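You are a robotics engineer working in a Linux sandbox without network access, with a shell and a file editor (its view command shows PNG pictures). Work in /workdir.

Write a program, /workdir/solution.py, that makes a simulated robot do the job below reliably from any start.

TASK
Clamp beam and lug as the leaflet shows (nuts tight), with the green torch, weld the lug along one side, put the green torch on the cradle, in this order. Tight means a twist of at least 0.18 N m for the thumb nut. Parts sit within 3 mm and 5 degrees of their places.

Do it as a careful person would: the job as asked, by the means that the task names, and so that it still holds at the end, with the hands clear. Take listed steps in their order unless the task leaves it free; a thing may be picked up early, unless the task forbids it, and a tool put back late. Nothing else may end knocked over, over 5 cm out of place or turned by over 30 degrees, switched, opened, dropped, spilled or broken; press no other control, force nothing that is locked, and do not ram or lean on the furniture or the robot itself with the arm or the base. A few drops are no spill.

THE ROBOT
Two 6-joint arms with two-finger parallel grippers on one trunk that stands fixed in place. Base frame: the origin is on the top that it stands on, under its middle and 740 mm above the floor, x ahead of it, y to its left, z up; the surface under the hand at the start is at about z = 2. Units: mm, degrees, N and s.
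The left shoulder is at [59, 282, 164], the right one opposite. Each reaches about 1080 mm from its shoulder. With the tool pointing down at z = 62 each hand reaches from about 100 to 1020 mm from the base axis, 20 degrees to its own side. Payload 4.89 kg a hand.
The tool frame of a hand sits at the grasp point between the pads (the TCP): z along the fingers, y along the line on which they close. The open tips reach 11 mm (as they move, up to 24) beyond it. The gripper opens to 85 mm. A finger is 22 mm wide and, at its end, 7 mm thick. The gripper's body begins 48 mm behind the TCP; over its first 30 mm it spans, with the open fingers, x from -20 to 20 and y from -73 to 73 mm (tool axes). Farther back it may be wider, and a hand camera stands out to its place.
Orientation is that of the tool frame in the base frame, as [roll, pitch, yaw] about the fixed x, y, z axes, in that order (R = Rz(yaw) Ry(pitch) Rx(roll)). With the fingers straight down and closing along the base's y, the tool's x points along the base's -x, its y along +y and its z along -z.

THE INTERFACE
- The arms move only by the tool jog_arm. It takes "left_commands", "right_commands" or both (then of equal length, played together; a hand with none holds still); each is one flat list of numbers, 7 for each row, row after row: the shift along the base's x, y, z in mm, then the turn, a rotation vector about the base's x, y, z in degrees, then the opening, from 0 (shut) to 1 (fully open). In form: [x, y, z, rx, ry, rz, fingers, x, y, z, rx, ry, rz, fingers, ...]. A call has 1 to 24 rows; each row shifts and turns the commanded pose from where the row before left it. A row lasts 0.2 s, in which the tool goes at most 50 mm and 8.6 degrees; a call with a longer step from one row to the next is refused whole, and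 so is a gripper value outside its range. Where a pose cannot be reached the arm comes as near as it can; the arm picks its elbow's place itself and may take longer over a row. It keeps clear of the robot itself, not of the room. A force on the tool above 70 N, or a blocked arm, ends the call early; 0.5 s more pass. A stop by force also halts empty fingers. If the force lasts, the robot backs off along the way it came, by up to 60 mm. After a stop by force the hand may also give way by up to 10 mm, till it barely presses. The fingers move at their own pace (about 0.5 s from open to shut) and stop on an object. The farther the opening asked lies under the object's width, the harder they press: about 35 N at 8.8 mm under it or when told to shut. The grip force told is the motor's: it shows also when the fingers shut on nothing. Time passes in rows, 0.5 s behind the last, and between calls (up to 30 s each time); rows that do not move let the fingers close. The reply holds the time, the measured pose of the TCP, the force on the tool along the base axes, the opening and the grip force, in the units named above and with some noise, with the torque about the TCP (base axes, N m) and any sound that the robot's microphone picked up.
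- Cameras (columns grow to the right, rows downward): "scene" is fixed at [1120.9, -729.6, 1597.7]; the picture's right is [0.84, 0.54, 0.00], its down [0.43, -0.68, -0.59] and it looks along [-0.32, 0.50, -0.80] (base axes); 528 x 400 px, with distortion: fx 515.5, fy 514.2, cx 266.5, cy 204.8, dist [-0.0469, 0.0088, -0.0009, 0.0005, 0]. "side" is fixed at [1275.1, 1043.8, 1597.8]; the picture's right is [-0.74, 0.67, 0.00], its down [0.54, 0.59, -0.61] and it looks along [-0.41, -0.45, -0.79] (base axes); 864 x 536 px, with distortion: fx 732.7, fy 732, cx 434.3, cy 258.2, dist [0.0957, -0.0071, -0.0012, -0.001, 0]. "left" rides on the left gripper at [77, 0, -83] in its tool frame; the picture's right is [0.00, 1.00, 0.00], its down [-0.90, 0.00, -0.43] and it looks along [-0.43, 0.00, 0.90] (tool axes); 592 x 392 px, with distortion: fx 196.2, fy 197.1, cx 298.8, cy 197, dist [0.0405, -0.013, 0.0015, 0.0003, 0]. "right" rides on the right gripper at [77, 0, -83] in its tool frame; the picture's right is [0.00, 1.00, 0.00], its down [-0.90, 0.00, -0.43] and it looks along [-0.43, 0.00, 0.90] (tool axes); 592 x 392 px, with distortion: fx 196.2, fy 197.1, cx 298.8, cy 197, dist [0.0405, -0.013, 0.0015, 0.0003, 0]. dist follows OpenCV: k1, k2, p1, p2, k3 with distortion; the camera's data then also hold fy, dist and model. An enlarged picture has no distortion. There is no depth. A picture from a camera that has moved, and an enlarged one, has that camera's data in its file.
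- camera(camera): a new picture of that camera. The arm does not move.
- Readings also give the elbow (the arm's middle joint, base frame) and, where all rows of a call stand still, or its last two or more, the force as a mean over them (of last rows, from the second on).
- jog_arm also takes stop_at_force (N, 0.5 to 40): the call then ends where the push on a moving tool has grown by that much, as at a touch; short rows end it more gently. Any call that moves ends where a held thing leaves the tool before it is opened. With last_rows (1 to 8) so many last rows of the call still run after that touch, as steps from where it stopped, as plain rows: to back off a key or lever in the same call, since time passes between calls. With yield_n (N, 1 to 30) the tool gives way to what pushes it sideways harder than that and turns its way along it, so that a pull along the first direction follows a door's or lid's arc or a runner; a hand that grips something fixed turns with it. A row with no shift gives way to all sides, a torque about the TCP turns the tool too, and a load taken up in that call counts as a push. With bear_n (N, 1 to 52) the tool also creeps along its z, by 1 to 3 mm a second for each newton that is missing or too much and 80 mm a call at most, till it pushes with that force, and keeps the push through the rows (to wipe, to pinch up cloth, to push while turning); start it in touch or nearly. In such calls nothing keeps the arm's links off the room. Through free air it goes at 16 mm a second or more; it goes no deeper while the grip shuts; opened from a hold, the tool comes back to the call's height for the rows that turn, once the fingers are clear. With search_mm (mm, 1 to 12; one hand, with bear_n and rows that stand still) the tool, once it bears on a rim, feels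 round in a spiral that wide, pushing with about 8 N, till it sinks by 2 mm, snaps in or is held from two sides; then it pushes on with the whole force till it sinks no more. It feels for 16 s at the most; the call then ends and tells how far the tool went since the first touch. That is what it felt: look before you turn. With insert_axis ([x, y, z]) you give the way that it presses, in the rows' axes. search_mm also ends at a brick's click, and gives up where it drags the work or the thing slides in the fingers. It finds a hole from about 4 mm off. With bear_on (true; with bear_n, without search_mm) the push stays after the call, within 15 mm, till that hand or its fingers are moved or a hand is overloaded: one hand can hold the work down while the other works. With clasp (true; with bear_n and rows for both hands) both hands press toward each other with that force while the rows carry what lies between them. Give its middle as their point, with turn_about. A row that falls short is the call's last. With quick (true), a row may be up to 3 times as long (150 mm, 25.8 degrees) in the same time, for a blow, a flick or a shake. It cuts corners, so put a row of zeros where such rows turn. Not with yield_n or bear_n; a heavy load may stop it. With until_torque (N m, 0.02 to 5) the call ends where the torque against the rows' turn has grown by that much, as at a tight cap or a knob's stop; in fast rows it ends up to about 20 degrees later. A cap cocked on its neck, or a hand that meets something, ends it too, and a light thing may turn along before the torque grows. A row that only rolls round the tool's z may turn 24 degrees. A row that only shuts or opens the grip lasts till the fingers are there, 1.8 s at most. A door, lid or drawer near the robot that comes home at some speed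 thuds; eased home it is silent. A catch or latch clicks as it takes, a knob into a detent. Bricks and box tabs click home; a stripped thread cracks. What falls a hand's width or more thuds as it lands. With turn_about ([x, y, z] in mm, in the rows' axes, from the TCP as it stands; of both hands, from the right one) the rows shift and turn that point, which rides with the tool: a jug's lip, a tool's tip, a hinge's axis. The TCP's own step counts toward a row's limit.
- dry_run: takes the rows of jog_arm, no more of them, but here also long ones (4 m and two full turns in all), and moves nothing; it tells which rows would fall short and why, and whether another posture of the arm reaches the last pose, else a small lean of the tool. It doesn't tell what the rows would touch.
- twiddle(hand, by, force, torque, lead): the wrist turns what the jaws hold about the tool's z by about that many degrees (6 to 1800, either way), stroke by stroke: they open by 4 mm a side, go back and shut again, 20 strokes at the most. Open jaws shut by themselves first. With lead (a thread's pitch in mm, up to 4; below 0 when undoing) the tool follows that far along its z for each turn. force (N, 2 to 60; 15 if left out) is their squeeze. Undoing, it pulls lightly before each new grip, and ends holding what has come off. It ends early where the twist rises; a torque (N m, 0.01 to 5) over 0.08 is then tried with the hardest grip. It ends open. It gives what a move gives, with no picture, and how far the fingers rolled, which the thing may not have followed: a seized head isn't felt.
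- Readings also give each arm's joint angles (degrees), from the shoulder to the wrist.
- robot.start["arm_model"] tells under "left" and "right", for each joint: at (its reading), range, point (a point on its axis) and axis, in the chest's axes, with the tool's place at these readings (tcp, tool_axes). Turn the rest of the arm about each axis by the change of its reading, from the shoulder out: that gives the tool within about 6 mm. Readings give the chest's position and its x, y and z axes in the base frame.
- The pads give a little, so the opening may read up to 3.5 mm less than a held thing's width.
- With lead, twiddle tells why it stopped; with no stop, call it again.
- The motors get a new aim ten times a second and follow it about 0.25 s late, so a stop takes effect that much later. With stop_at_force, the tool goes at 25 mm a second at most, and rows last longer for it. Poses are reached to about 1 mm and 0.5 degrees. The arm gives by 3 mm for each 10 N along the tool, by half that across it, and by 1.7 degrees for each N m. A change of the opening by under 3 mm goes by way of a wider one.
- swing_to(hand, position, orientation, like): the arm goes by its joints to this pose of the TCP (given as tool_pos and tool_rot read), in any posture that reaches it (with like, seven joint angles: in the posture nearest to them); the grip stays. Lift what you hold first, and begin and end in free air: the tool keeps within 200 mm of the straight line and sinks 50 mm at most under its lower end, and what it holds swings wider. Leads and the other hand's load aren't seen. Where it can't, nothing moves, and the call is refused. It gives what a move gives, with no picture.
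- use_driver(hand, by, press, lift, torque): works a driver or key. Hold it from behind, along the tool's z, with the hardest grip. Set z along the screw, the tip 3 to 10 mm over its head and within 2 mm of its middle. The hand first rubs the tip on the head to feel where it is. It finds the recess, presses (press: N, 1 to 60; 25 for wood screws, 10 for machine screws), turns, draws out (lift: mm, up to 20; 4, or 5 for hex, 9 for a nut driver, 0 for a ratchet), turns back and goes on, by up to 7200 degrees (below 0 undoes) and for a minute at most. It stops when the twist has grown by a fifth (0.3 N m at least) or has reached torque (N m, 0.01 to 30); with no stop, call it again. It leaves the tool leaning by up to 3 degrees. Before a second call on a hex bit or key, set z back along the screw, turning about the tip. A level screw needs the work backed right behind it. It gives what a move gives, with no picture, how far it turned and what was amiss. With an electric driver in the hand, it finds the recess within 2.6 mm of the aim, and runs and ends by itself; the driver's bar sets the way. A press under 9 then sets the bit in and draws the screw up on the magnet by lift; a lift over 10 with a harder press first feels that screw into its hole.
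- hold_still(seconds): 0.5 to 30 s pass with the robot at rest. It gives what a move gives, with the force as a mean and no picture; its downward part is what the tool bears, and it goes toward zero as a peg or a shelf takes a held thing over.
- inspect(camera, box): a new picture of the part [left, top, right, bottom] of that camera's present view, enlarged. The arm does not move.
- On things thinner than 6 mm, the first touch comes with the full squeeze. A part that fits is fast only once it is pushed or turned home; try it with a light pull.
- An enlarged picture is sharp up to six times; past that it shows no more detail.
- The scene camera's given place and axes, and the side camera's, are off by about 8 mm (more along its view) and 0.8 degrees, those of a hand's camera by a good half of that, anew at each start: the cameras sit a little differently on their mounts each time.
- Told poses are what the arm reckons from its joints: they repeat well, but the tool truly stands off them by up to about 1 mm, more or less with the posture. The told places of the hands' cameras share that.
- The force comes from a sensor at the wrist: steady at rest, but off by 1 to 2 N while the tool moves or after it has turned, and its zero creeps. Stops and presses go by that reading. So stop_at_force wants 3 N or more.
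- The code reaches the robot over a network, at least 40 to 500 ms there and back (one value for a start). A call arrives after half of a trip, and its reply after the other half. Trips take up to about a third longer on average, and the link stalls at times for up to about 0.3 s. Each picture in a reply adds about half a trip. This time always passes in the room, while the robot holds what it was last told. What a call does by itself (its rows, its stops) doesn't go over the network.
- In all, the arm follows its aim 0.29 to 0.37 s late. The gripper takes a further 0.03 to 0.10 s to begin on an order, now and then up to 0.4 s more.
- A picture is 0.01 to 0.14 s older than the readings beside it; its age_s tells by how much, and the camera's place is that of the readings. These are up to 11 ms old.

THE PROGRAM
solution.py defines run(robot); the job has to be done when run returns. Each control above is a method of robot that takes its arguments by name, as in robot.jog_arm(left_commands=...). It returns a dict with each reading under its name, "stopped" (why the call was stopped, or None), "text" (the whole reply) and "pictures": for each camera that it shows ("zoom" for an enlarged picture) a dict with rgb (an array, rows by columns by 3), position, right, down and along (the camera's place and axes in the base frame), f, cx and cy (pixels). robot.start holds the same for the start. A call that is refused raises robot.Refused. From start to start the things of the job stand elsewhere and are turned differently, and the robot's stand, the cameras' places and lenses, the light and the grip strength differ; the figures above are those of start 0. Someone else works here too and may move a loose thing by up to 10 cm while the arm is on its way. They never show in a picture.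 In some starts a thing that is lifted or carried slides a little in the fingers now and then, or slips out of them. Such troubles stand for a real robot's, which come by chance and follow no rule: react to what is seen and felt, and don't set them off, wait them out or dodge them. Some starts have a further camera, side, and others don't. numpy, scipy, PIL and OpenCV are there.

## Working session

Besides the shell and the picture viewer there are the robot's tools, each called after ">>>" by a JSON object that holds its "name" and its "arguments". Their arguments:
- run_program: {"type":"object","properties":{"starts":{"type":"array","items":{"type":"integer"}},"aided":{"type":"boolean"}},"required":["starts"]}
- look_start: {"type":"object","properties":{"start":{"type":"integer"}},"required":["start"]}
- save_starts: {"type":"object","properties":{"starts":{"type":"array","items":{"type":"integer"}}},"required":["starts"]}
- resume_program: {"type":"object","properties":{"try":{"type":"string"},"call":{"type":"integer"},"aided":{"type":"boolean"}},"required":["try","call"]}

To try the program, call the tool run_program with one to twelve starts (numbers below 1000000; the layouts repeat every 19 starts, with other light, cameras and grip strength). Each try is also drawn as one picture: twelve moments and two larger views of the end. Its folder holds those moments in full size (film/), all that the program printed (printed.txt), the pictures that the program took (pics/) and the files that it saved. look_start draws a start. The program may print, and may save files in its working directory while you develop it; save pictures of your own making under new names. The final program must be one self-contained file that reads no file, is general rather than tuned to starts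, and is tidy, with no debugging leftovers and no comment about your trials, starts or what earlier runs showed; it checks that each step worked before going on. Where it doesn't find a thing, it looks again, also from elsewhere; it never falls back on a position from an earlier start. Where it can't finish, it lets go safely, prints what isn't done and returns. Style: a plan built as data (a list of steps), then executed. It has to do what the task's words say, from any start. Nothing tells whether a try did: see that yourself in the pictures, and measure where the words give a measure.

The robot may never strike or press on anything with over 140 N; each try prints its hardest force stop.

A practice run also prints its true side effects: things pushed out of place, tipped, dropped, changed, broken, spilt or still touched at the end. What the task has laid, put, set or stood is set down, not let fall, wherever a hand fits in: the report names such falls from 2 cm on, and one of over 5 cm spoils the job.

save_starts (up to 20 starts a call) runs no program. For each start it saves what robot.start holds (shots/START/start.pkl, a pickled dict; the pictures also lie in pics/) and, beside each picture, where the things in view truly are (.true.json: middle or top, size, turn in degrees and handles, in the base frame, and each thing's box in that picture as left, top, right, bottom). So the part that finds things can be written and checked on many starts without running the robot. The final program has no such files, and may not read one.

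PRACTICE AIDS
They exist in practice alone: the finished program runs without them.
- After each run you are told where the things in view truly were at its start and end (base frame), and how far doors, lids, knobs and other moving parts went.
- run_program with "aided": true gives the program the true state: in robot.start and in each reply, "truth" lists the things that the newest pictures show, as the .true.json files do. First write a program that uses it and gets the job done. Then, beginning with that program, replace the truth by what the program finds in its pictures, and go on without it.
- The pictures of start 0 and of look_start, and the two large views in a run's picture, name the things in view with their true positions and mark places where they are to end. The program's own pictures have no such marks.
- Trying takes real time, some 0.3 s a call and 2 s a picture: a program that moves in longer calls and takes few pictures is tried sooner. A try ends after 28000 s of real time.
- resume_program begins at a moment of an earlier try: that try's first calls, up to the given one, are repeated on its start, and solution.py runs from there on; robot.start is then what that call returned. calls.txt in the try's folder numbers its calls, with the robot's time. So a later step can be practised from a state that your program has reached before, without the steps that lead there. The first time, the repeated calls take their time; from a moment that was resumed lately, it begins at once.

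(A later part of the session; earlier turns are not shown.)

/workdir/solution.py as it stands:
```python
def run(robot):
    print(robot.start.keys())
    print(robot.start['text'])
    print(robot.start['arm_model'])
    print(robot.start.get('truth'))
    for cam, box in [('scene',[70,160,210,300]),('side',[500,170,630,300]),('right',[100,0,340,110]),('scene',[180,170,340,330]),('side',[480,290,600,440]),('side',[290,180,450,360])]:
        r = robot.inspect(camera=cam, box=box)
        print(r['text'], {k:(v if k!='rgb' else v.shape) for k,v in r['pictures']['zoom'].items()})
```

```bash
cd /workdir && cat > dev/mont.py <<'EOF'
import pickle,cv2,numpy as np
ims=[]
def proj(p,X):
    d=np.array(X)-p['position']; z=d@p['along']
    return p['cx']+p['f']*(d@p['right'])/z, p['cy']+p['f']*(d@p['down'])/z, z
for s in range(19):
    st=pickle.load(open(f'shots/{s}/start.pkl','rb'))
    p=st['pictures']['side']
    u,v,z=proj(p,[530,120,0])
    w=int(p['f']*520/z); h=int(w*0.7)
    M=np.array([[320/w,0,320-u*320/w],[0,320/w,224-v*320/w]])
    im=cv2.warpAffine(p['rgb'],M,(640,448),flags=cv2.INTER_CUBIC)
    cv2.putText(im,str(s),(10,30),0,1,(255,0,255),2)
    ims.append(im)
ims+= [ims[0]*0]*5
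for k in range(4):
    a=ims[k*6:k*6+6]
    cv2.imwrite(f'dev/m{k}.png',np.vstack([np.hstack(a[:3]),np.hstack(a[3:])])[...,::-1])
EOF
python3 dev/mont.py
```

```text
(no output)
```

View /workdir/dev/m0.png

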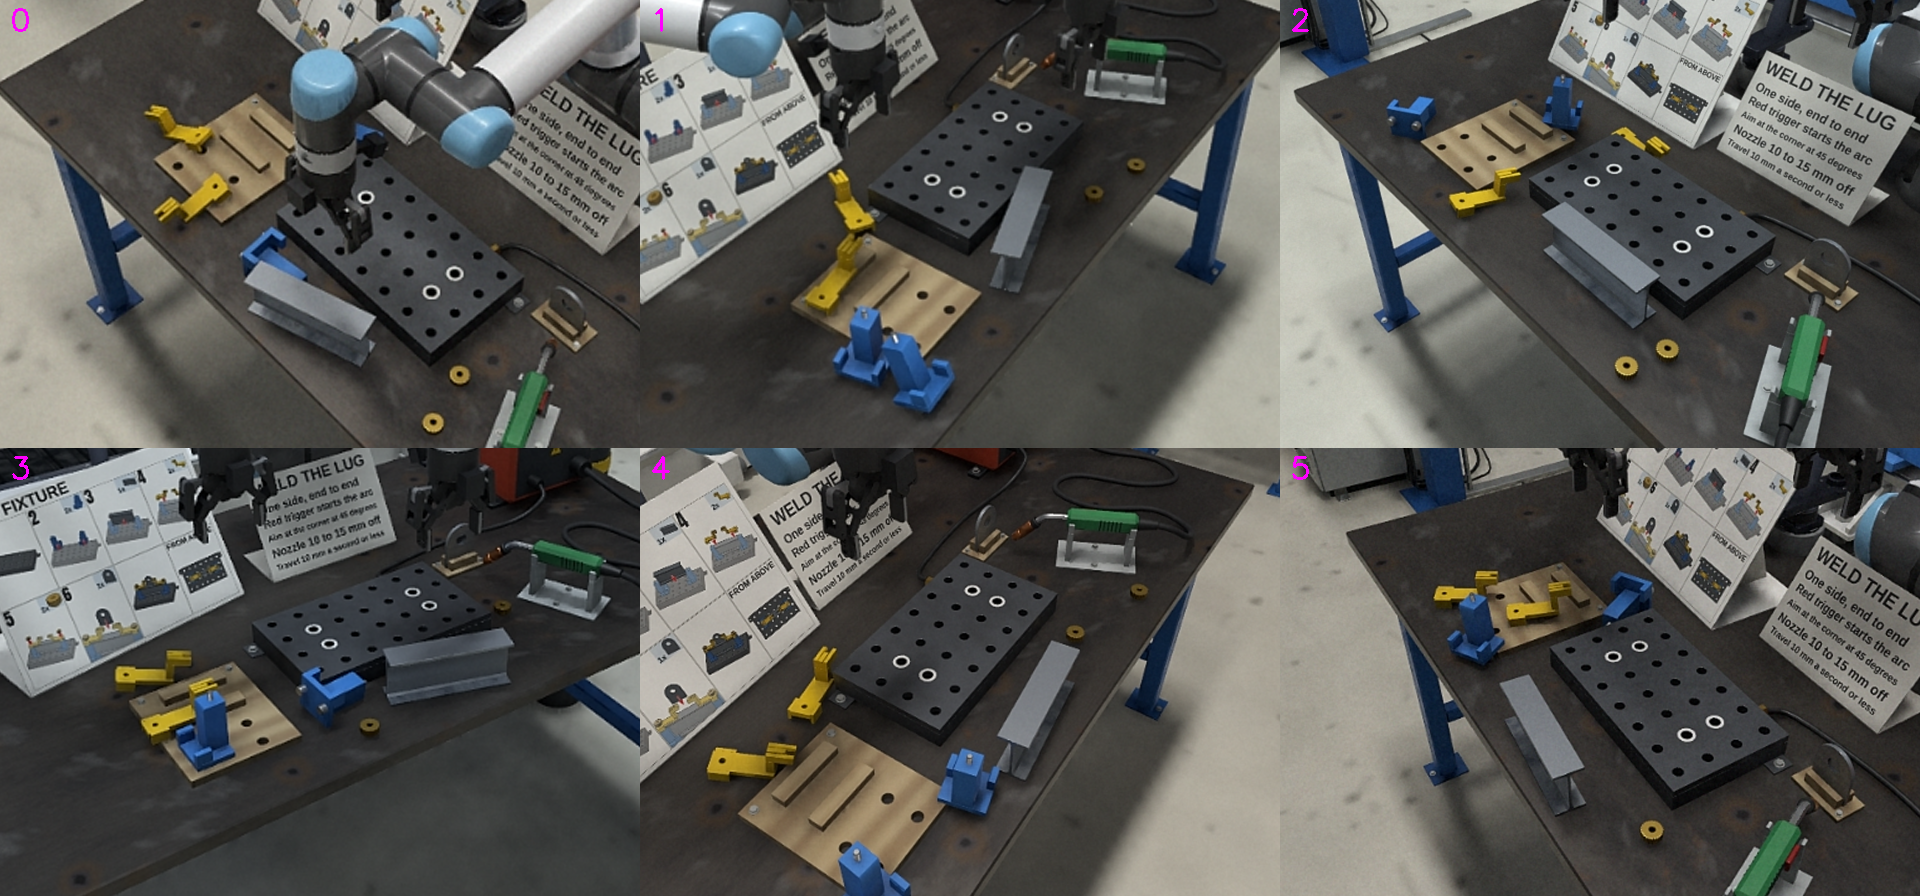

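View /workdir/dev/m2.png

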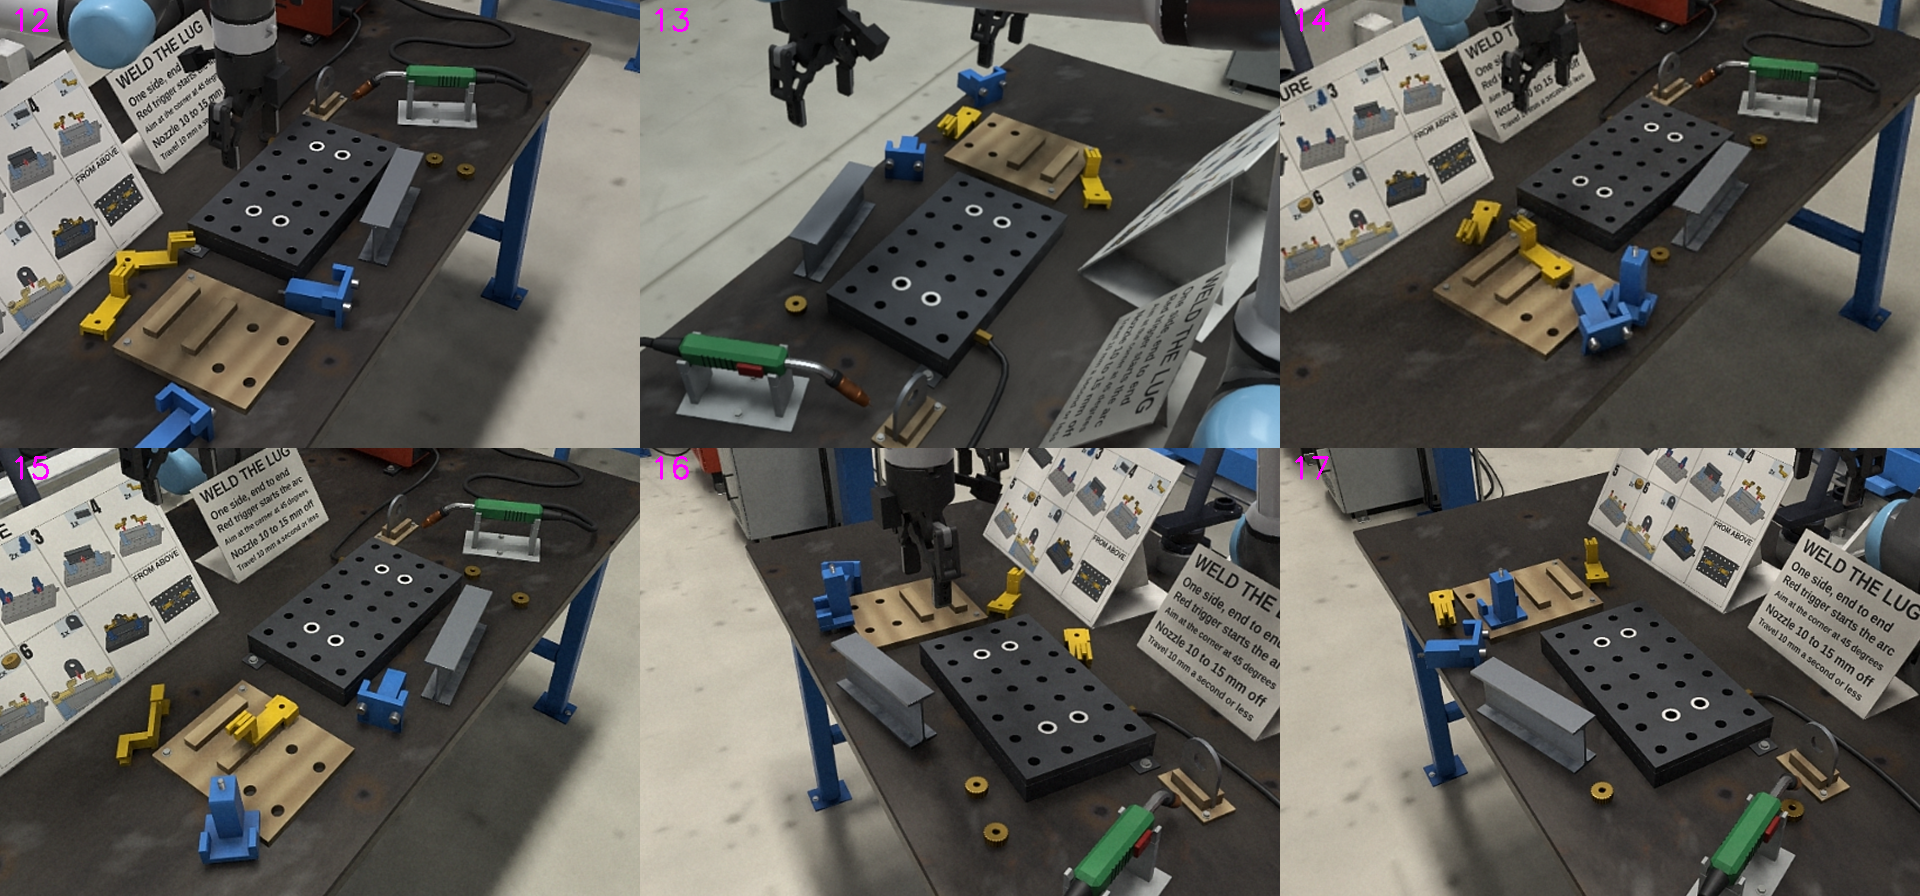

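```bash
cd /workdir && cat > dev/lib0.py <<'EOF'
import numpy as np, pickle, cv2
from scipy.spatial.transform import Rotation as Rot
def rpy(r): return Rot.from_euler('xyz', r, degrees=True).as_matrix()
def rv(v): return Rot.from_rotvec(np.radians(v)).as_matrix()
DOWN=np.diag([-1.,1,-1])
CAMP=np.array([77.,0,-82.5]); CAMA=np.array([-0.43,0,0.9028])
class Arm:
    def __init__(s, robot, side):
        s.r=robot; s.side=side; s.sync(robot.start); s.g=min(1,robot.start[side+'_opening']/85)
    def sync(s, rep):
        s.p=np.array(rep[s.side+'_tool_pos'],float); s.R=rpy(rep[s.side+'_tool_rot']); s.rep=rep
    def move(s,p=None,R=None,g=None,step=45,turn=8,hold=0,**kw):
        p=s.p if p is None else np.array(p,float); R=s.R if R is None else R
        if g is not None: s.g=g
        d=p-s.p; w=np.degrees(Rot.from_matrix(R@s.R.T).as_rotvec())
        n=int(max(1,np.ceil(np.linalg.norm(d)/step),np.ceil(np.linalg.norm(w)/turn)))
        rows=[[*(d/n),*(w/n),s.g]]*n+[[0,0,0,0,0,0,s.g]]*hold
        for i in range(0,len(rows),24):
            rep=s.r.jog_arm(**{s.side+'_commands':[float(x) for r in rows[i:i+24] for x in r]},**kw)
            if rep['stopped']:
                print('STOP',rep['stopped']); s.sync(rep); return rep
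        s.p=p; s.R=R; s.rep=rep
        return rep
    def lookat(s,X,R,dist):
        c=np.array(X)-R@CAMA*dist
        return s.move(c-R@CAMP,R,hold=1)
def proj(p,X):
    d=np.array(X)-p['position']; z=d@p['along']
    return p['cx']+p['f']*(d@p['right'])/z, p['cy']+p['f']*(d@p['down'])/z, z
def zoom(robot,cam,p,X,rad):
    u,v,z=proj(p,X); h=p['f']*rad/z; H,W=p['rgb'].shape[:2]; w=h*W/H
    return robot.inspect(camera=cam,box=[float(u-w),float(v-h),float(u+w),float(v+h)])
EOF
cat dev/lib0.py > solution.py; cat >> solution.py <<'EOF'
def run(robot):
    import os; print(os.getcwd())
    A=Arm(robot,'right')
    r=A.move([480,-140,330]); print(r['text']); print(r['pictures'].keys())
    R=rv([0,30,0])@rv([0,0,-170])@DOWN
    A.move(R=rv([0,0,90])@DOWN)
    r=A.move(R=rv([0,0,179])@DOWN); print(r['text'])
    R=rv([0,30,0])@rv([0,0,180])@DOWN
    r=A.lookat([187,-142,133],R,300); print(r['text'])
    p=robot.camera(camera='right')['pictures']['right']
    zoom(robot,'right',p,[187,-142,133],160)
    for row,(x,z) in enumerate([(152,180),(235,65)]):
        for y in (-150,-50,50,150):
            r=zoom(robot,'right',p,[x,-142+y,z],62); print(r['text'])
EOF
```

```text
(no output)
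```

>>> {"name": "run_program", "arguments": {"starts": [2]}}

```text
start 2: the program ran to its end; ended at 11 s after 14 calls; force stops 0; side effects: none; picture: runs/003_start2/film.png
truly, at the start (base frame, mm): beam shoe middle [619.0, -331.0, 30.0], turned -148.0 degrees; forked strap middle [365.0, 12.0, 24.0], turned -88.0 degrees; beam shoe middle [409.0, -149.0, 59.0], turned 39.0 degrees; forked strap middle [652.0, -63.0, 24.0], turned -12.0 degrees; narrow beam middle [632.0, 192.0, 40.0], turned 90.0 degrees; lifting lug middle [390.0, 410.0, 49.0], turned 90.0 degrees; thumb nut middle [711.0, 336.0, 9.0], turned 136.0 degrees; thumb nut middle [650.0, 351.0, 9.0], turned -50.0 degrees; green torch middle [553.0, 482.0, 63.0], turned 115.0 degrees; cradle top [553.0, 482.0, 69.0], turned 115.0 degrees; weld card middle [191.0, 230.0, 84.0], turned 90.0 degrees; leaflet middle [187.0, -142.0, 133.0], turned 90.0 degrees; green torch trigger middle [551.0, 502.0, 85.0], slid to -0.0 (shut 0.0, open 5.0); bench welder switch middle [296.0, 682.0, 188.0], turned to 90.0 degrees (shut 0.0, open 90.0)
truly, at the end (base frame, mm): beam shoe middle [619.0, -331.0, 30.0], turned -148.0 degrees; forked strap middle [365.0, 12.0, 24.0], turned -88.0 degrees; beam shoe middle [409.0, -149.0, 59.0], turned 39.0 degrees; forked strap middle [652.0, -63.0, 24.0], turned -12.0 degrees; narrow beam middle [632.0, 192.0, 40.0], turned 90.0 degrees; lifting lug middle [390.0, 410.0, 49.0], turned 90.0 degrees; thumb nut middle [711.0, 336.0, 9.0], turned 136.0 degrees; thumb nut middle [650.0, 351.0, 9.0], turned -50.0 degrees; green torch middle [553.0, 482.0, 63.0], turned 115.0 degrees; cradle top [553.0, 482.0, 69.0], turned 115.0 degrees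; leaflet middle [187.0, -142.0, 133.0], turned 90.0 degrees; weld card middle [191.0, 230.0, 84.0], turned 90.0 degrees; green torch trigger middle [551.0, 502.0, 85.0], slid to -0.0 (shut 0.0, open 5.0); bench welder switch middle [296.0, 682.0, 188.0], turned to 90.0 degrees (shut 0.0, open 90.0)
truly, parts that move: green torch trigger slides from 0 (shut) to 5 (open) mm: -0 at the start, -0 to -0 on the way, -0 at the end; bench welder switch turns from 0 (shut) to 90 (open) degrees: 90 at the start, 90 to 90 on the way, 90 at the end
]
left_opening: 85.1
left_grasp_force: 0.1
left_joint angles: [6.1, -35.1, 0.0, 117.2, 82.1, 90.1, 6.2]
left_elbow: [-182.9, 438.9, 512.1]
right_tool_pos: [479.4, -140.0, 329.7]
right_tool_rot: [179.7, 0.1, -180.0]
right_contact_force: [0.0, 0.3, -0.1]
right_wrist_torque: [-0.04, 0.01, 0.01]
right_opening: 85.1
right_grasp_force: 0.0
right_joint angles: [18.2, -0.9, 0.0, 93.4, 92.7, 89.8, 18.2]
right_elbow: [52.0, -415.1, 588.8]
right joints allow a turn about the tool's z of: [150.0, -190.0]
chest position: [0.1, -0.0, 164.0]
chest axes: [[1.0, -0.0001, 0.0], [0.0001, 1.0, 0.0], [0.0, 0.0, 1.0]]
dict_keys([])
clock: 7.5
left_tool_pos: [288.4, 260.9, 323.6]
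left_tool_rot: [179.9, 0.0, -179.9]
left_contact_force: [-0.5, 0.1, 0.0]
left_wrist_torque: [-0.01, -0.07, 0.01]
left_opening: 85.1
left_grasp_force: 0.0
left_joint angles: [6.1, -35.1, 0.0, 117.2, 82.1, 90.1, 6.2]
left_elbow: [-182.9, 438.9, 512.1]
right_tool_pos: [479.9, -139.9, 330.0]
right_tool_rot: [179.7, 0.1, -1.2]
right_contact_force: [-1.3, 1.0, -4.5]
right_wrist_torque: [-0.16, 0.01, -0.01]
right_opening: 85.1
right_grasp_force: 0.0
right_joint angles: [18.4, -0.5, 0.0, 93.0, 92.2, 90.3, -160.4]
right_elbow: [54.0, -414.9, 588.8]
right joints allow a turn about the tool's z of: [330.0, -10.0]
chest position: [0.1, -0.0, 164.0]
chest axes: [[1.0, 0.0, 0.0], [0.0, 1.0, 0.0], [0.0, 0.0, 1.0]]
clock: 9.2
left_tool_pos: [288.4, 260.9, 323.7]
left_tool_rot: [179.9, 0.0, -180.0]
left_contact_force: [-0.2, -0.2, 0.0]
left_wrist_torque: [0.03, -0.02, 0.01]
left_opening: 85.1
left_grasp_force: 0.1
left_joint angles: [6.1, -35.1, 0.0, 117.2, 82.1, 90.1, 6.2]
left_elbow: [-183.8, 438.9, 511.9]
right_tool_pos: [326.6, -142.2, 270.4]
right_tool_rot: [180.0, 30.0, -0.1]
right_contact_force: [0.5, 1.6, -4.3]
right_wrist_torque: [-0.19, 0.55, 0.15]
right_opening: 85.1
right_grasp_force: 0.0
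right_joint angles: [19.3, -2.3, 0.0, 101.3, 70.4, 80.4, -163.1]
right_elbow: [40.9, -419.0, 589.1]
right joints allow a turn about the tool's z of: [330.0, -10.0]
chest position: [0.1, -0.0, 164.0]
chest axes: [[1.0, 0.0, 0.0], [0.0, 1.0, 0.0], [0.0, 0.0, 1.0]]
4.93 times; it has an f, cx and cy of its own
4.91 times; it has an f, cx and cy of its own
4.91 times; it has an f, cx and cy of its own
4.94 times; it has an f, cx and cy of its own
4.89 times; it has an f, cx and cy of its own
4.85 times; it has an f, cx and cy of its own
4.85 times; it has an f, cx and cy of its own
4.89 times; it has an f, cx and cy of its own
```

```bash
cd /workdir && head -3 runs/003_start2/printed.txt; ls runs/003_start2/pics | grep png; cat runs/003_start2/calls.txt | cut -c1-200; cat > dev/tile.py <<'EOF'
import sys,cv2,numpy as np
out=sys.argv[1]; cols=int(sys.argv[2]); sc=float(sys.argv[3]); fs=sys.argv[4:]
ims=[cv2.imread(f) for f in fs]
H=max(i.shape[0] for i in ims); W=max(i.shape[1] for i in ims)
o=[]
for f,i in zip(fs,ims):
    c=np.zeros((H,W,3),np.uint8); c[:i.shape[0],:i.shape[1]]=i
    c=cv2.resize(c,None,fx=sc,fy=sc,interpolation=cv2.INTER_AREA if sc<1 else cv2.INTER_CUBIC)
    cv2.putText(c,f.split('/')[-1][:-4],(4,14),0,0.45,(255,0,255),1); o.append(c)
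while len(o)%cols: o.append(o[0]*0)
cv2.imwrite(out,np.vstack([np.hstack(o[i:i+cols]) for i in range(0,len(o),cols)]))
EOF
python3 dev/tile.py dev/t.png 3 1 runs/003_start2/pics/*zoom.png
```

```text
/workdir/runs/003_start2
clock: 1.3
left_tool_pos: [288.4, 260.8, 323.6]
000_left.png
000_right.png
000_scene.png
000_side.png
006_right.png
007_zoom.png
008_zoom.png
009_zoom.png
010_zoom.png
011_zoom.png
012_zoom.png
013_zoom.png
014_zoom.png
015_zoom.png
1 1.3 s jog_arm
2 4.4 s jog_arm
3 7.5 s jog_arm
4 9.2 s jog_arm
5 9.3 s camera
6 9.4 s inspect
7 9.5 s inspect
8 9.7 s inspect
9 9.8 s inspect
10 9.9 s inspect
11 10.1 s inspect
12 10.2 s inspect
13 10.3 s inspect
14 10.5 s inspect
```

View /workdir/dev/t.png

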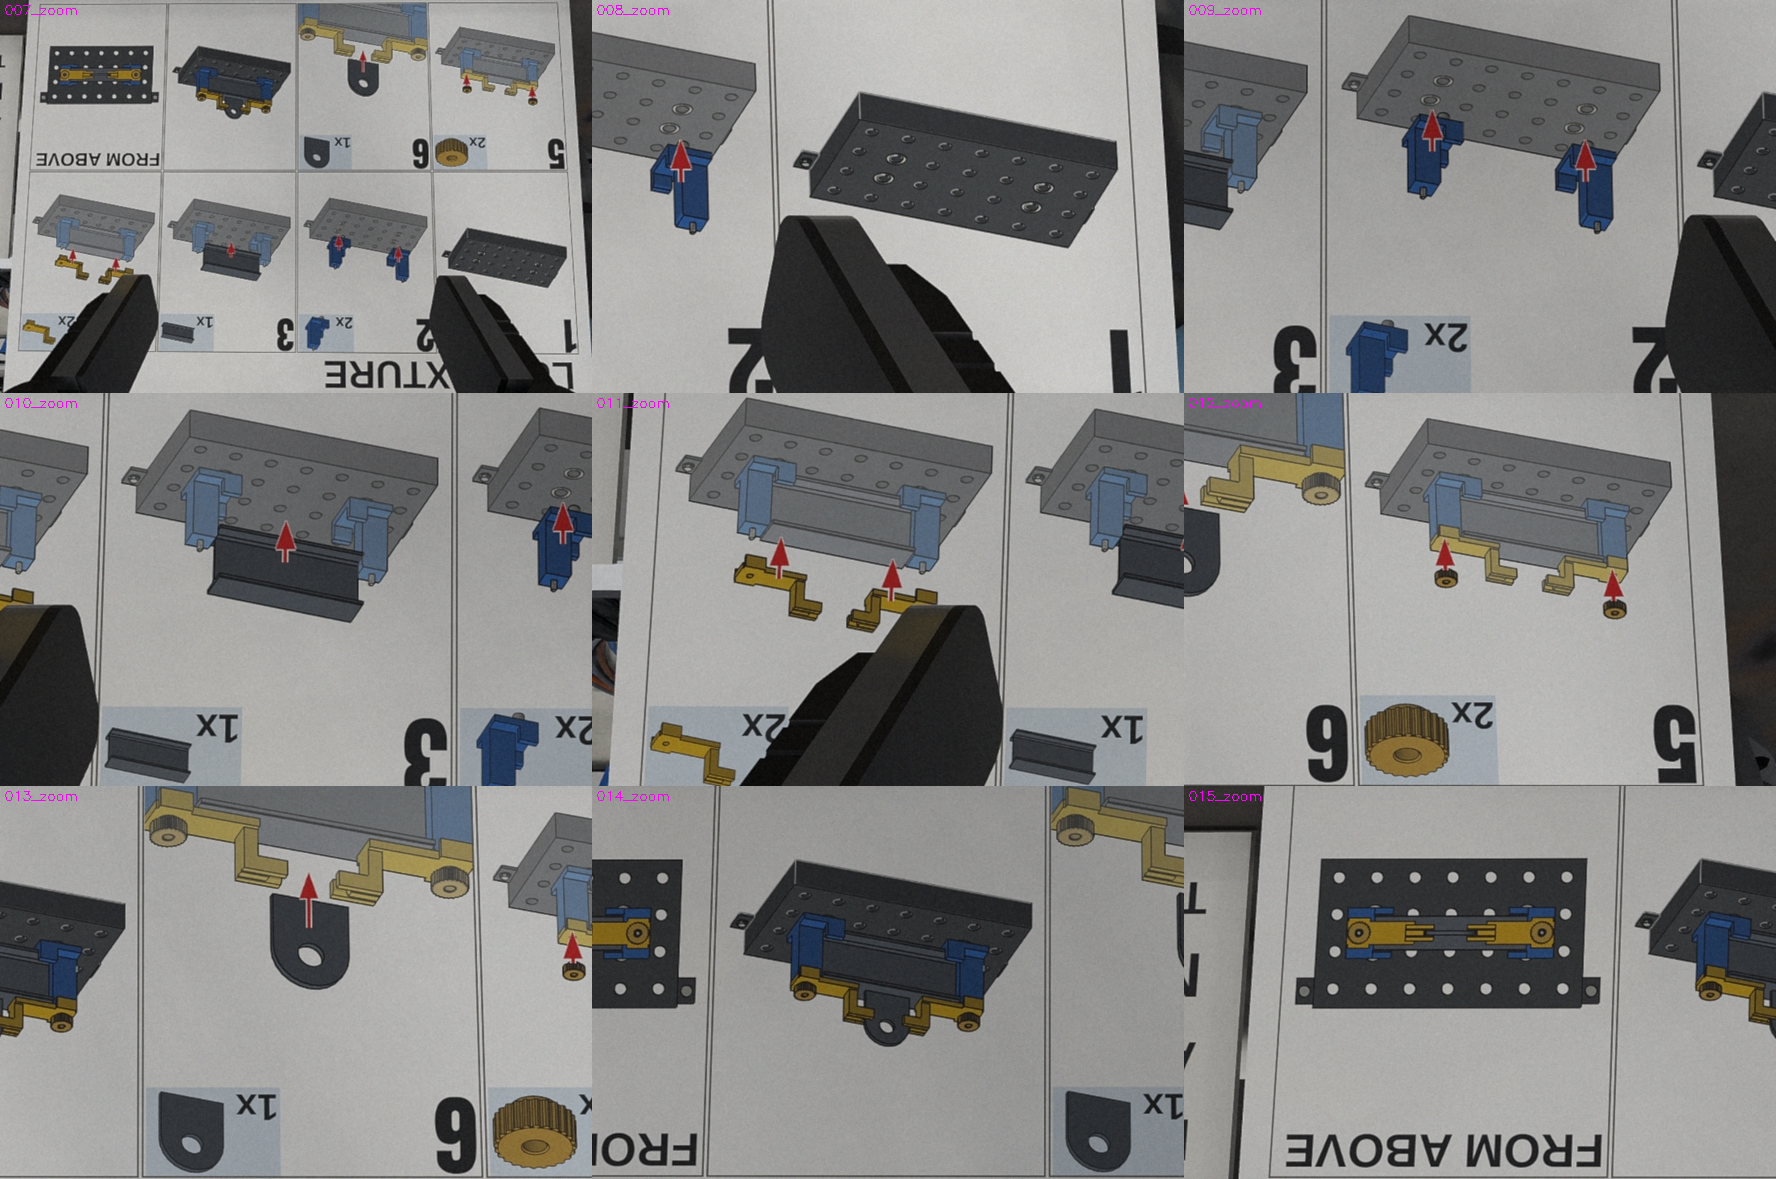

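```bash
cd /workdir && cat >> dev/lib0.py <<'EOF'
CAMR=np.array([[0,1,0],[-0.9028,0,-0.43],[-0.43,0,0.9028]])
def campic(A):
    M=CAMR@A.R.T
    return dict(position=A.p+A.R@CAMP,right=M[0],down=M[1],along=M[2],f=196.2,cx=298.8,cy=197.0,rgb=np.zeros((392,592,3)))
LOG=[]
def snap(A,tag,X,R,dist,rad):
    A.lookat(X,R,dist)
    rep=A.r.hold_still(seconds=0.5)
    r=zoom(A.r,A.side,campic(A),X,rad)
    LOG.append(dict(tag=tag,side=A.side,pic=r['pictures']['zoom'],rep={k:v for k,v in rep.items() if k.startswith(A.side)},cmd=(A.p,A.R)))
    print(tag,np.round(A.p),rep[A.side+'_tool_pos'],rep[A.side+'_joint angles'])
def tool(yaw,tilt=0,roll=0): return rv([0,0,yaw])@rv([roll,0,0])@rv([0,-tilt,0])@DOWN
EOF
cat dev/lib0.py > solution.py; cat >> solution.py <<'EOF'
def run(robot):
    import time; t=time.time()
    A=Arm(robot,'right'); B=Arm(robot,'left')
    B.move([400,550,400])
    A.move([500,0,350])
    for yaw in (0,90,170,-80):
        for X in ([500,140,30],[500,340,30]):
            snap(A,'plate',X,tool(yaw),300,120)
        if yaw==170: A.move(R=tool(45))
    for tag,X,rad in (('shoe_l',[640,121,30],70),('strap_u',[535,-44,47],65),('shoe_u',[615,-190,59],70)):
        for yaw,tilt in ((-90,-25),(-90,20),(-45,20),(0,25),(45,20),(90,20),(135,20),(180,25)):
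            snap(A,tag,X,tool(yaw,tilt),300,rad)
        A.move(A.p+[0,0,80],tool(45))
    for yaw,tilt in ((45,-25),(135,-25),(135,10),(180,10)):
        snap(A,'strap_s',[387,-138,17],tool(yaw,tilt),300,65)
    A.move([550,-300,350],tool(90))
    B.move([500,400,350])
    for yaw in (0,80,-90,-170):
        for X in ([500,140,30],[500,340,30]):
            snap(B,'plate',X,tool(yaw),300,120)
    for tag,X,rad in (('beam',[673,266,40],110),('nut',[584,476,9],45),('lug',[390,510,49],60),('torch',[553,582,63],120),('nozzle',[470,543,60],60)):
        B.move(B.p+[0,0,80],tool(-45))
        for yaw,tilt in ((90,-25),(115,20),(25,15),(-65,25),(-155,25)):
            snap(B,tag,X,tool(yaw,tilt),300,rad)
    pickle.dump(LOG,open('log.pkl','wb'))
    print(time.time()-t)
EOF
```

```text
(no output)
```

>>> {"name": "run_program", "arguments": {"starts": [15], "aided": true}}

```text
start 15: the program ran to its end; ended at 309 s after 220 calls; force stops 0; side effects: lw card was pushed out of place; picture: runs/004_start15/film.png
truly, at the start (base frame, mm): beam shoe middle [615.0, -190.0, 59.0], turned 131.0 degrees; forked strap middle [535.0, -44.0, 47.0], turned 90.0 degrees; beam shoe middle [640.0, 121.0, 30.0], turned -73.0 degrees; forked strap middle [387.0, -138.0, 17.0], turned 134.0 degrees; narrow beam middle [673.0, 266.0, 40.0], turned 102.0 degrees; lifting lug middle [390.0, 510.0, 49.0], turned 90.0 degrees; thumb nut middle [690.0, 457.0, 9.0], turned 83.0 degrees; thumb nut middle [584.0, 476.0, 9.0], turned 85.0 degrees; green torch middle [553.0, 582.0, 63.0], turned 115.0 degrees; cradle top [553.0, 582.0, 69.0], turned 115.0 degrees; leaflet middle [191.0, -100.0, 133.0], turned 91.0 degrees; weld card middle [191.0, 330.0,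 84.0], turned 90.0 degrees
truly, at the end (base frame, mm): beam shoe middle [615.0, -190.0, 59.0], turned 131.0 degrees; forked strap middle [535.0, -44.0, 47.0], turned 90.0 degrees; beam shoe middle [640.0, 121.0, 30.0], turned -73.0 degrees; forked strap middle [387.0, -138.0, 17.0], turned 134.0 degrees; narrow beam middle [673.0, 266.0, 40.0], turned 102.0 degrees; lifting lug middle [390.0, 510.0, 49.0], turned 90.0 degrees; thumb nut middle [690.0, 457.0, 9.0], turned 83.0 degrees; thumb nut middle [584.0, 476.0, 9.0], turned 85.0 degrees; green torch middle [553.0, 582.0, 63.0], turned 115.0 degrees; cradle top [553.0, 582.0, 69.0], turned 115.0 degrees; green torch trigger middle [551.0, 602.0, 85.0], slid to -0.0 (shut 0.0, open 5.0); weld card middle [268.0, 368.0, 84.0], turned 101.0 degrees; bench welder switch middle [296.0, 782.0, 188.0], turned to 90.0 degrees (shut 0.0, open 90.0); green torch lead middle [533.0, 824.0, 17.0]
truly, parts that move: bench welder switch turns from 0 (shut) to 90 (open) degrees: 90 at the start, 90 to 90 on the way, 90 at the end; green torch trigger slides from 0 (shut) to 5 (open) mm: -0 at the start, -0 to -0 on the way, -0 at the end
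] [498.8, 392.5, 219.4] [-14.1, -7.2, 0.0, 115.7, 108.6, 90.1, -104.0]
plate [551. 149. 218.] [550.3, 149.7, 218.8] [15.1, 9.7, 0.0, 98.5, 108.2, 90.2, -154.9]
plate [551. 349. 218.] [550.5, 337.6, 219.7] [-6.0, 1.2, 0.0, 107.7, 108.7, 90.1, -175.6]
beam [673. 298. 233.] [672.6, 287.5, 234.5] [-9.8, 16.6, 0.0, 89.7, 102.0, 65.3, 79.7]
beam [721. 163. 199.] [720.8, 152.3, 201.2] [16.3, 40.4, 0.0, 54.8, 81.9, 104.9, 133.4]
beam [583. 224. 208.] [582.8, 213.3, 210.6] [11.6, 6.6, 0.0, 108.0, 126.9, 98.8, 36.1]
beam [619. 381. 189.] [618.4, 370.6, 191.8] [-19.9, 7.1, 0.0, 109.9, 118.9, 65.0, -84.1]
beam [788. 320. 189.] [786.5, 309.0, 191.3] [-4.5, 50.6, 0.0, 37.0, 63.9, 81.9, -160.7]
nut [584. 508. 202.] [583.4, 498.3, 204.5] [-33.2, 9.5, 0.0, 100.6, 96.2, 69.0, 54.5]
nut [632. 373. 168.] [630.5, 362.7, 171.3] [-0.1, 19.6, 0.0, 93.2, 104.7, 108.3, 116.1]
nut [494. 434. 177.] [493.1, 424.2, 180.2] [-17.6, -11.8, 0.0, 131.1, 134.2, 91.7, 7.5]
nut [530. 591. 158.] [528.9, 581.1, 161.4] [-46.5, 5.1, 0.0, 113.7, 108.5, 66.9, -113.3]
nut [699. 530. 158.] [697.4, 518.9, 161.6] [-21.2, 37.4, 0.0, 64.2, 76.5, 89.0, -175.5]
lug [390. 542. 242.] [387.5, 532.5, 244.5] [-53.6, -15.2, 0.0, 116.3, 80.6, 74.9, 33.8]
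lug [438. 407. 208.] [435.2, 398.1, 211.2] [-5.3, -9.6, 0.0, 119.5, 103.5, 108.7, 111.0]
lug [300. 468. 217.] [297.3, 458.6, 220.7] [-52.8, -59.5, 0.0, 141.8, 95.4, 82.5, -26.6]
lug [336. 625. 198.] [300.9, 475.0, 218.4] [-61.5, -59.6, 0.0, 141.7, 92.6, 77.7, -44.2]
lug [505. 564. 198.] [468.7, 413.7, 218.6] [-27.9, -13.1, 0.0, 120.6, 102.9, 75.0, -102.7]
torch [553. 614. 256.] [517.3, 463.9, 276.6] [-35.8, 12.1, 0.0, 88.6, 57.7, 66.1, 118.3]
torch [601. 479. 222.] [556.8, 352.4, 248.6] [-13.0, 7.2, 0.0, 94.7, 86.2, 79.5, 175.4]
torch [463. 540. 231.] [418.8, 413.5, 258.1] [-11.2, -8.9, 0.0, 109.5, 84.5, 103.9, 89.9]
torch [499. 697. 212.] [454.8, 571.0, 239.4] [-40.8, -19.5, 0.0, 128.0, 125.9, 87.7, -29.7]
torch [668. 636. 212.] [622.4, 509.8, 238.9] [-30.4, 7.1, 0.0, 100.4, 108.4, 72.4, -109.5]
nozzle [470. 575. 253.] [424.7, 450.5, 279.5] [-42.0, 3.1, 0.0, 100.1, 51.9, 68.8, 105.0]
nozzle [518. 440. 219.] [471.5, 319.5, 245.9] [-12.0, -4.4, 0.0, 107.1, 86.9, 78.1, 175.1]
nozzle [380. 501. 228.] [333.3, 380.1, 256.5] [-8.4, -20.3, 0.0, 117.8, 79.8, 103.0, 91.6]
nozzle [416. 658. 209.] [369.9, 537.1, 237.1] [-47.6, -37.6, 0.0, 136.9, 116.9, 86.3, -37.4]
nozzle [585. 597. 209.] [537.4, 476.4, 236.8] [-32.5, -6.0, 0.0, 114.1, 109.2, 71.9, -112.7]
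338.7738962173462
```

```bash
cd /workdir && head -48 runs/004_start15/printed.txt | cut -c1-120; cat > dev/show.py <<'EOF'
import sys,pickle,cv2,numpy as np
L=pickle.load(open(sys.argv[1],'rb')); tags=sys.argv[2].split(','); cols=int(sys.argv[3]) if len(sys.argv)>3 else 3
o=[]
for i,e in enumerate(L):
    if e['tag'] in tags or str(i) in tags:
        c=e['pic']['rgb'][:392,:592,::-1].copy(); c=cv2.copyMakeBorder(c,0,392-c.shape[0],0,592-c.shape[1],0); cv2.putText(c,f"{i} {e['tag']}",(4,14),0,0.5,(255,0,255),1); o.append(c)
while len(o)%cols: o.append(o[0]*0)
cv2.imwrite('dev/t.png',np.vstack([np.hstack(o[i:i+cols]) for i in range(0,len(o),cols)]))
EOF
python3 dev/show.py runs/004_start15/log.pkl shoe_l,shoe_u 4
```

```text
plate [448. 140. 218.] [447.6, 139.5, 218.9] [43.9, 25.8, 0.0, 76.8, 102.6, 90.0, 43.9]
plate [448. 340. 218.] [447.9, 340.0, 219.1] [53.9, 57.0, 0.0, 23.4, 80.4, 90.0, 53.9]
plate [500.  88. 218.] [499.1, 87.7, 218.5] [37.6, 24.5, 0.0, 78.8, 103.2, 89.9, -52.3]
plate [500. 288. 218.] [498.9, 287.1, 218.6] [48.9, 51.1, 0.0, 34.6, 85.6, 89.9, -41.0]
plate [551. 131. 218.] [551.0, 130.7, 218.8] [37.9, 33.9, 0.0, 64.3, 98.4, 90.1, -132.2]
STOP stopped in row 5 (right hand): the arm was blocked (upper arm on something outside); the commanded pose is now the 
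plate [552. 283. 222.] [551.3, 283.6, 222.6] [46.2, 58.4, 0.0, 20.3, 79.1, 90.4, -123.8]
plate [491. 191. 218.] [491.2, 190.4, 218.7] [44.4, 35.4, 0.0, 61.9, 97.3, 90.0, 124.2]
STOP stopped in row 5 (right hand): the arm was blocked (upper arm on something outside); the commanded pose is now the 
plate [491. 332. 223.] [491.5, 331.7, 225.0] [51.3, 62.6, 0.0, 11.7, 74.7, 90.3, 131.1]
shoe_l [640.  89. 223.] [640.1, 88.1, 222.5] [24.1, 31.1, 0.0, 74.4, 116.3, 67.4, 116.1]
STOP stopped in row 6 (right hand): the arm was blocked (upper arm on something outside); the commanded pose is now the 
shoe_l [635. 185. 215.] [635.2, 184.7, 215.3] [38.0, 54.2, 0.0, 28.8, 81.0, 92.7, 128.1]
shoe_l [560. 201. 189.] [559.2, 201.0, 189.4] [47.6, 46.7, 0.0, 48.8, 94.5, 110.2, 92.8]
shoe_l [513. 121. 179.] [513.1, 120.4, 179.0] [45.1, 26.1, 0.0, 91.1, 135.3, 107.8, 42.1]
shoe_l [560.  41. 189.] [559.7, 40.0, 188.7] [29.3, 19.2, 0.0, 98.7, 137.4, 84.6, -14.8]
shoe_l [640.   8. 189.] [639.8, 6.3, 188.7] [19.2, 27.2, 0.0, 83.5, 117.5, 71.2, -70.0]
shoe_l [720.  41. 189.] [720.2, 40.5, 190.1] [19.8, 49.2, 0.0, 42.0, 82.5, 71.9, -116.7]
STOP stopped in row 3 (right hand): the arm was blocked (upper arm on something outside); the commanded pose is now the 
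shoe_l [725.  48. 194.] [724.9, 48.5, 195.5] [20.4, 52.2, 0.0, 35.6, 77.9, 72.3, -120.6]
strap_u [535. -76. 240.] [534.4, -76.2, 240.2] [12.5, 6.5, 0.0, 103.9, 116.3, 66.0, 103.8]
strap_u [535.  69. 206.] [534.6, 70.0, 206.9] [39.9, 35.2, 0.0, 62.7, 84.9, 105.0, 131.8]
strap_u [455.  36. 206.] [454.6, 36.7, 206.8] [44.3, 18.2, 0.0, 91.8, 110.2, 110.0, 89.4]
strap_u [408. -44. 196.] [407.3, -43.3, 196.0] [39.7, 0.3, 0.0, 121.7, 141.9, 105.8, 37.0]
strap_u [ 455. -124.  206.] [453.9, -124.0, 206.4] [16.2, -7.3, 0.0, 125.1, 135.7, 80.5, -27.5]
strap_u [ 535. -157.  206.] [533.8, -157.1, 206.2] [5.5, 4.0, 0.0, 109.8, 115.9, 70.1, -84.1]
strap_u [ 615. -124.  206.] [614.8, -123.9, 206.8] [9.4, 23.2, 0.0, 81.6, 92.8, 73.8, -127.5]
strap_u [662. -44. 196.] [661.6, -43.8, 196.5] [18.5, 45.7, 0.0, 44.9, 66.6, 82.5, -163.4]
shoe_u [ 615. -222.  252.] [614.9, -221.9, 252.0] [-3.9, 9.5, 0.0, 96.5, 104.2, 65.2, 85.3]
shoe_u [615. -77. 218.] [614.5, -76.0, 218.5] [26.5, 28.5, 0.0, 72.7, 92.1, 107.8, 117.7]
shoe_u [ 535. -110.  218.] [534.6, -109.3, 218.6] [27.7, 10.4, 0.0, 101.6, 118.3, 109.1, 71.4]
shoe_u [ 488. -190.  208.] [487.9, -189.1, 208.8] [15.7, -7.2, 0.0, 127.7, 144.7, 96.6, 14.0]
shoe_u [ 535. -270.  218.] [534.8, -269.9, 218.8] [-6.0, -6.7, 0.0, 121.2, 127.4, 74.5, -49.8]
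shoe_u [ 615. -303.  218.] [615.0, -302.5, 218.7] [-10.5, 9.6, 0.0, 99.8, 105.4, 70.2, -101.3]
shoe_u [ 695. -270.  218.] [695.2, -269.3, 218.8] [-3.4, 28.7, 0.0, 70.7, 84.1, 77.1, -140.6]
shoe_u [ 742. -190.  208.] [741.7, -189.1, 209.6] [7.0, 49.8, 0.0, 35.4, 60.4, 87.1, -174.1]
strap_s [ 410. -115.  210.] [409.9, -114.4, 209.4] [28.3, 11.3, 0.0, 95.2, 82.5, 97.2, -15.6]
strap_s [ 364. -115.  210.] [364.4, -114.1, 209.0] [41.0, -4.5, 0.0, 119.0, 116.4, 115.2, -94.6]
strap_s [ 446. -197.  193.] [447.0, -196.7, 193.9] [7.9, -3.2, 0.0, 115.1, 105.8, 82.0, -128.0]
strap_s [ 471. -138.  193.] [471.4, -136.9, 193.3] [17.5, 7.0, 0.0, 103.5, 101.0, 87.1, -163.0]
plate [448. 140. 218.] [447.0, 140.1, 219.5] [19.6, -1.7, 0.0, 110.6, 109.0, 90.0, 19.6]
plate [448. 340. 218.] [446.6, 339.8, 218.9] [-8.1, -14.0, 0.0, 121.2, 107.1, 90.0, -8.1]
plate [491.  89. 218.] [489.9, 89.7, 218.9] [23.3, 7.2, 0.0, 101.4, 108.7, 90.1, 103.0]
plate [491. 289. 218.] [490.0, 289.2, 219.3] [-0.4, -5.8, 0.0, 114.5, 108.9, 90.1, 79.3]
plate [500. 192. 218.] [498.7, 192.5, 219.0] [11.8, 0.8, 0.0, 108.2, 108.9, 90.3, -78.0]
plate [500. 392. 218.] [498.8, 392.5, 219.4] [-14.1, -7.2, 0.0, 115.7, 108.6, 90.1, -104.0]
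plate [551. 149. 218.] [550.3, 149.7, 218.8] [15.1, 9.7, 0.0, 98.5, 108.2, 90.2, -154.9]
plate [551. 349. 218.] [550.5, 337.6, 219.7] [-6.0, 1.2, 0.0, 107.7, 108.7, 90.1, -175.6]
```

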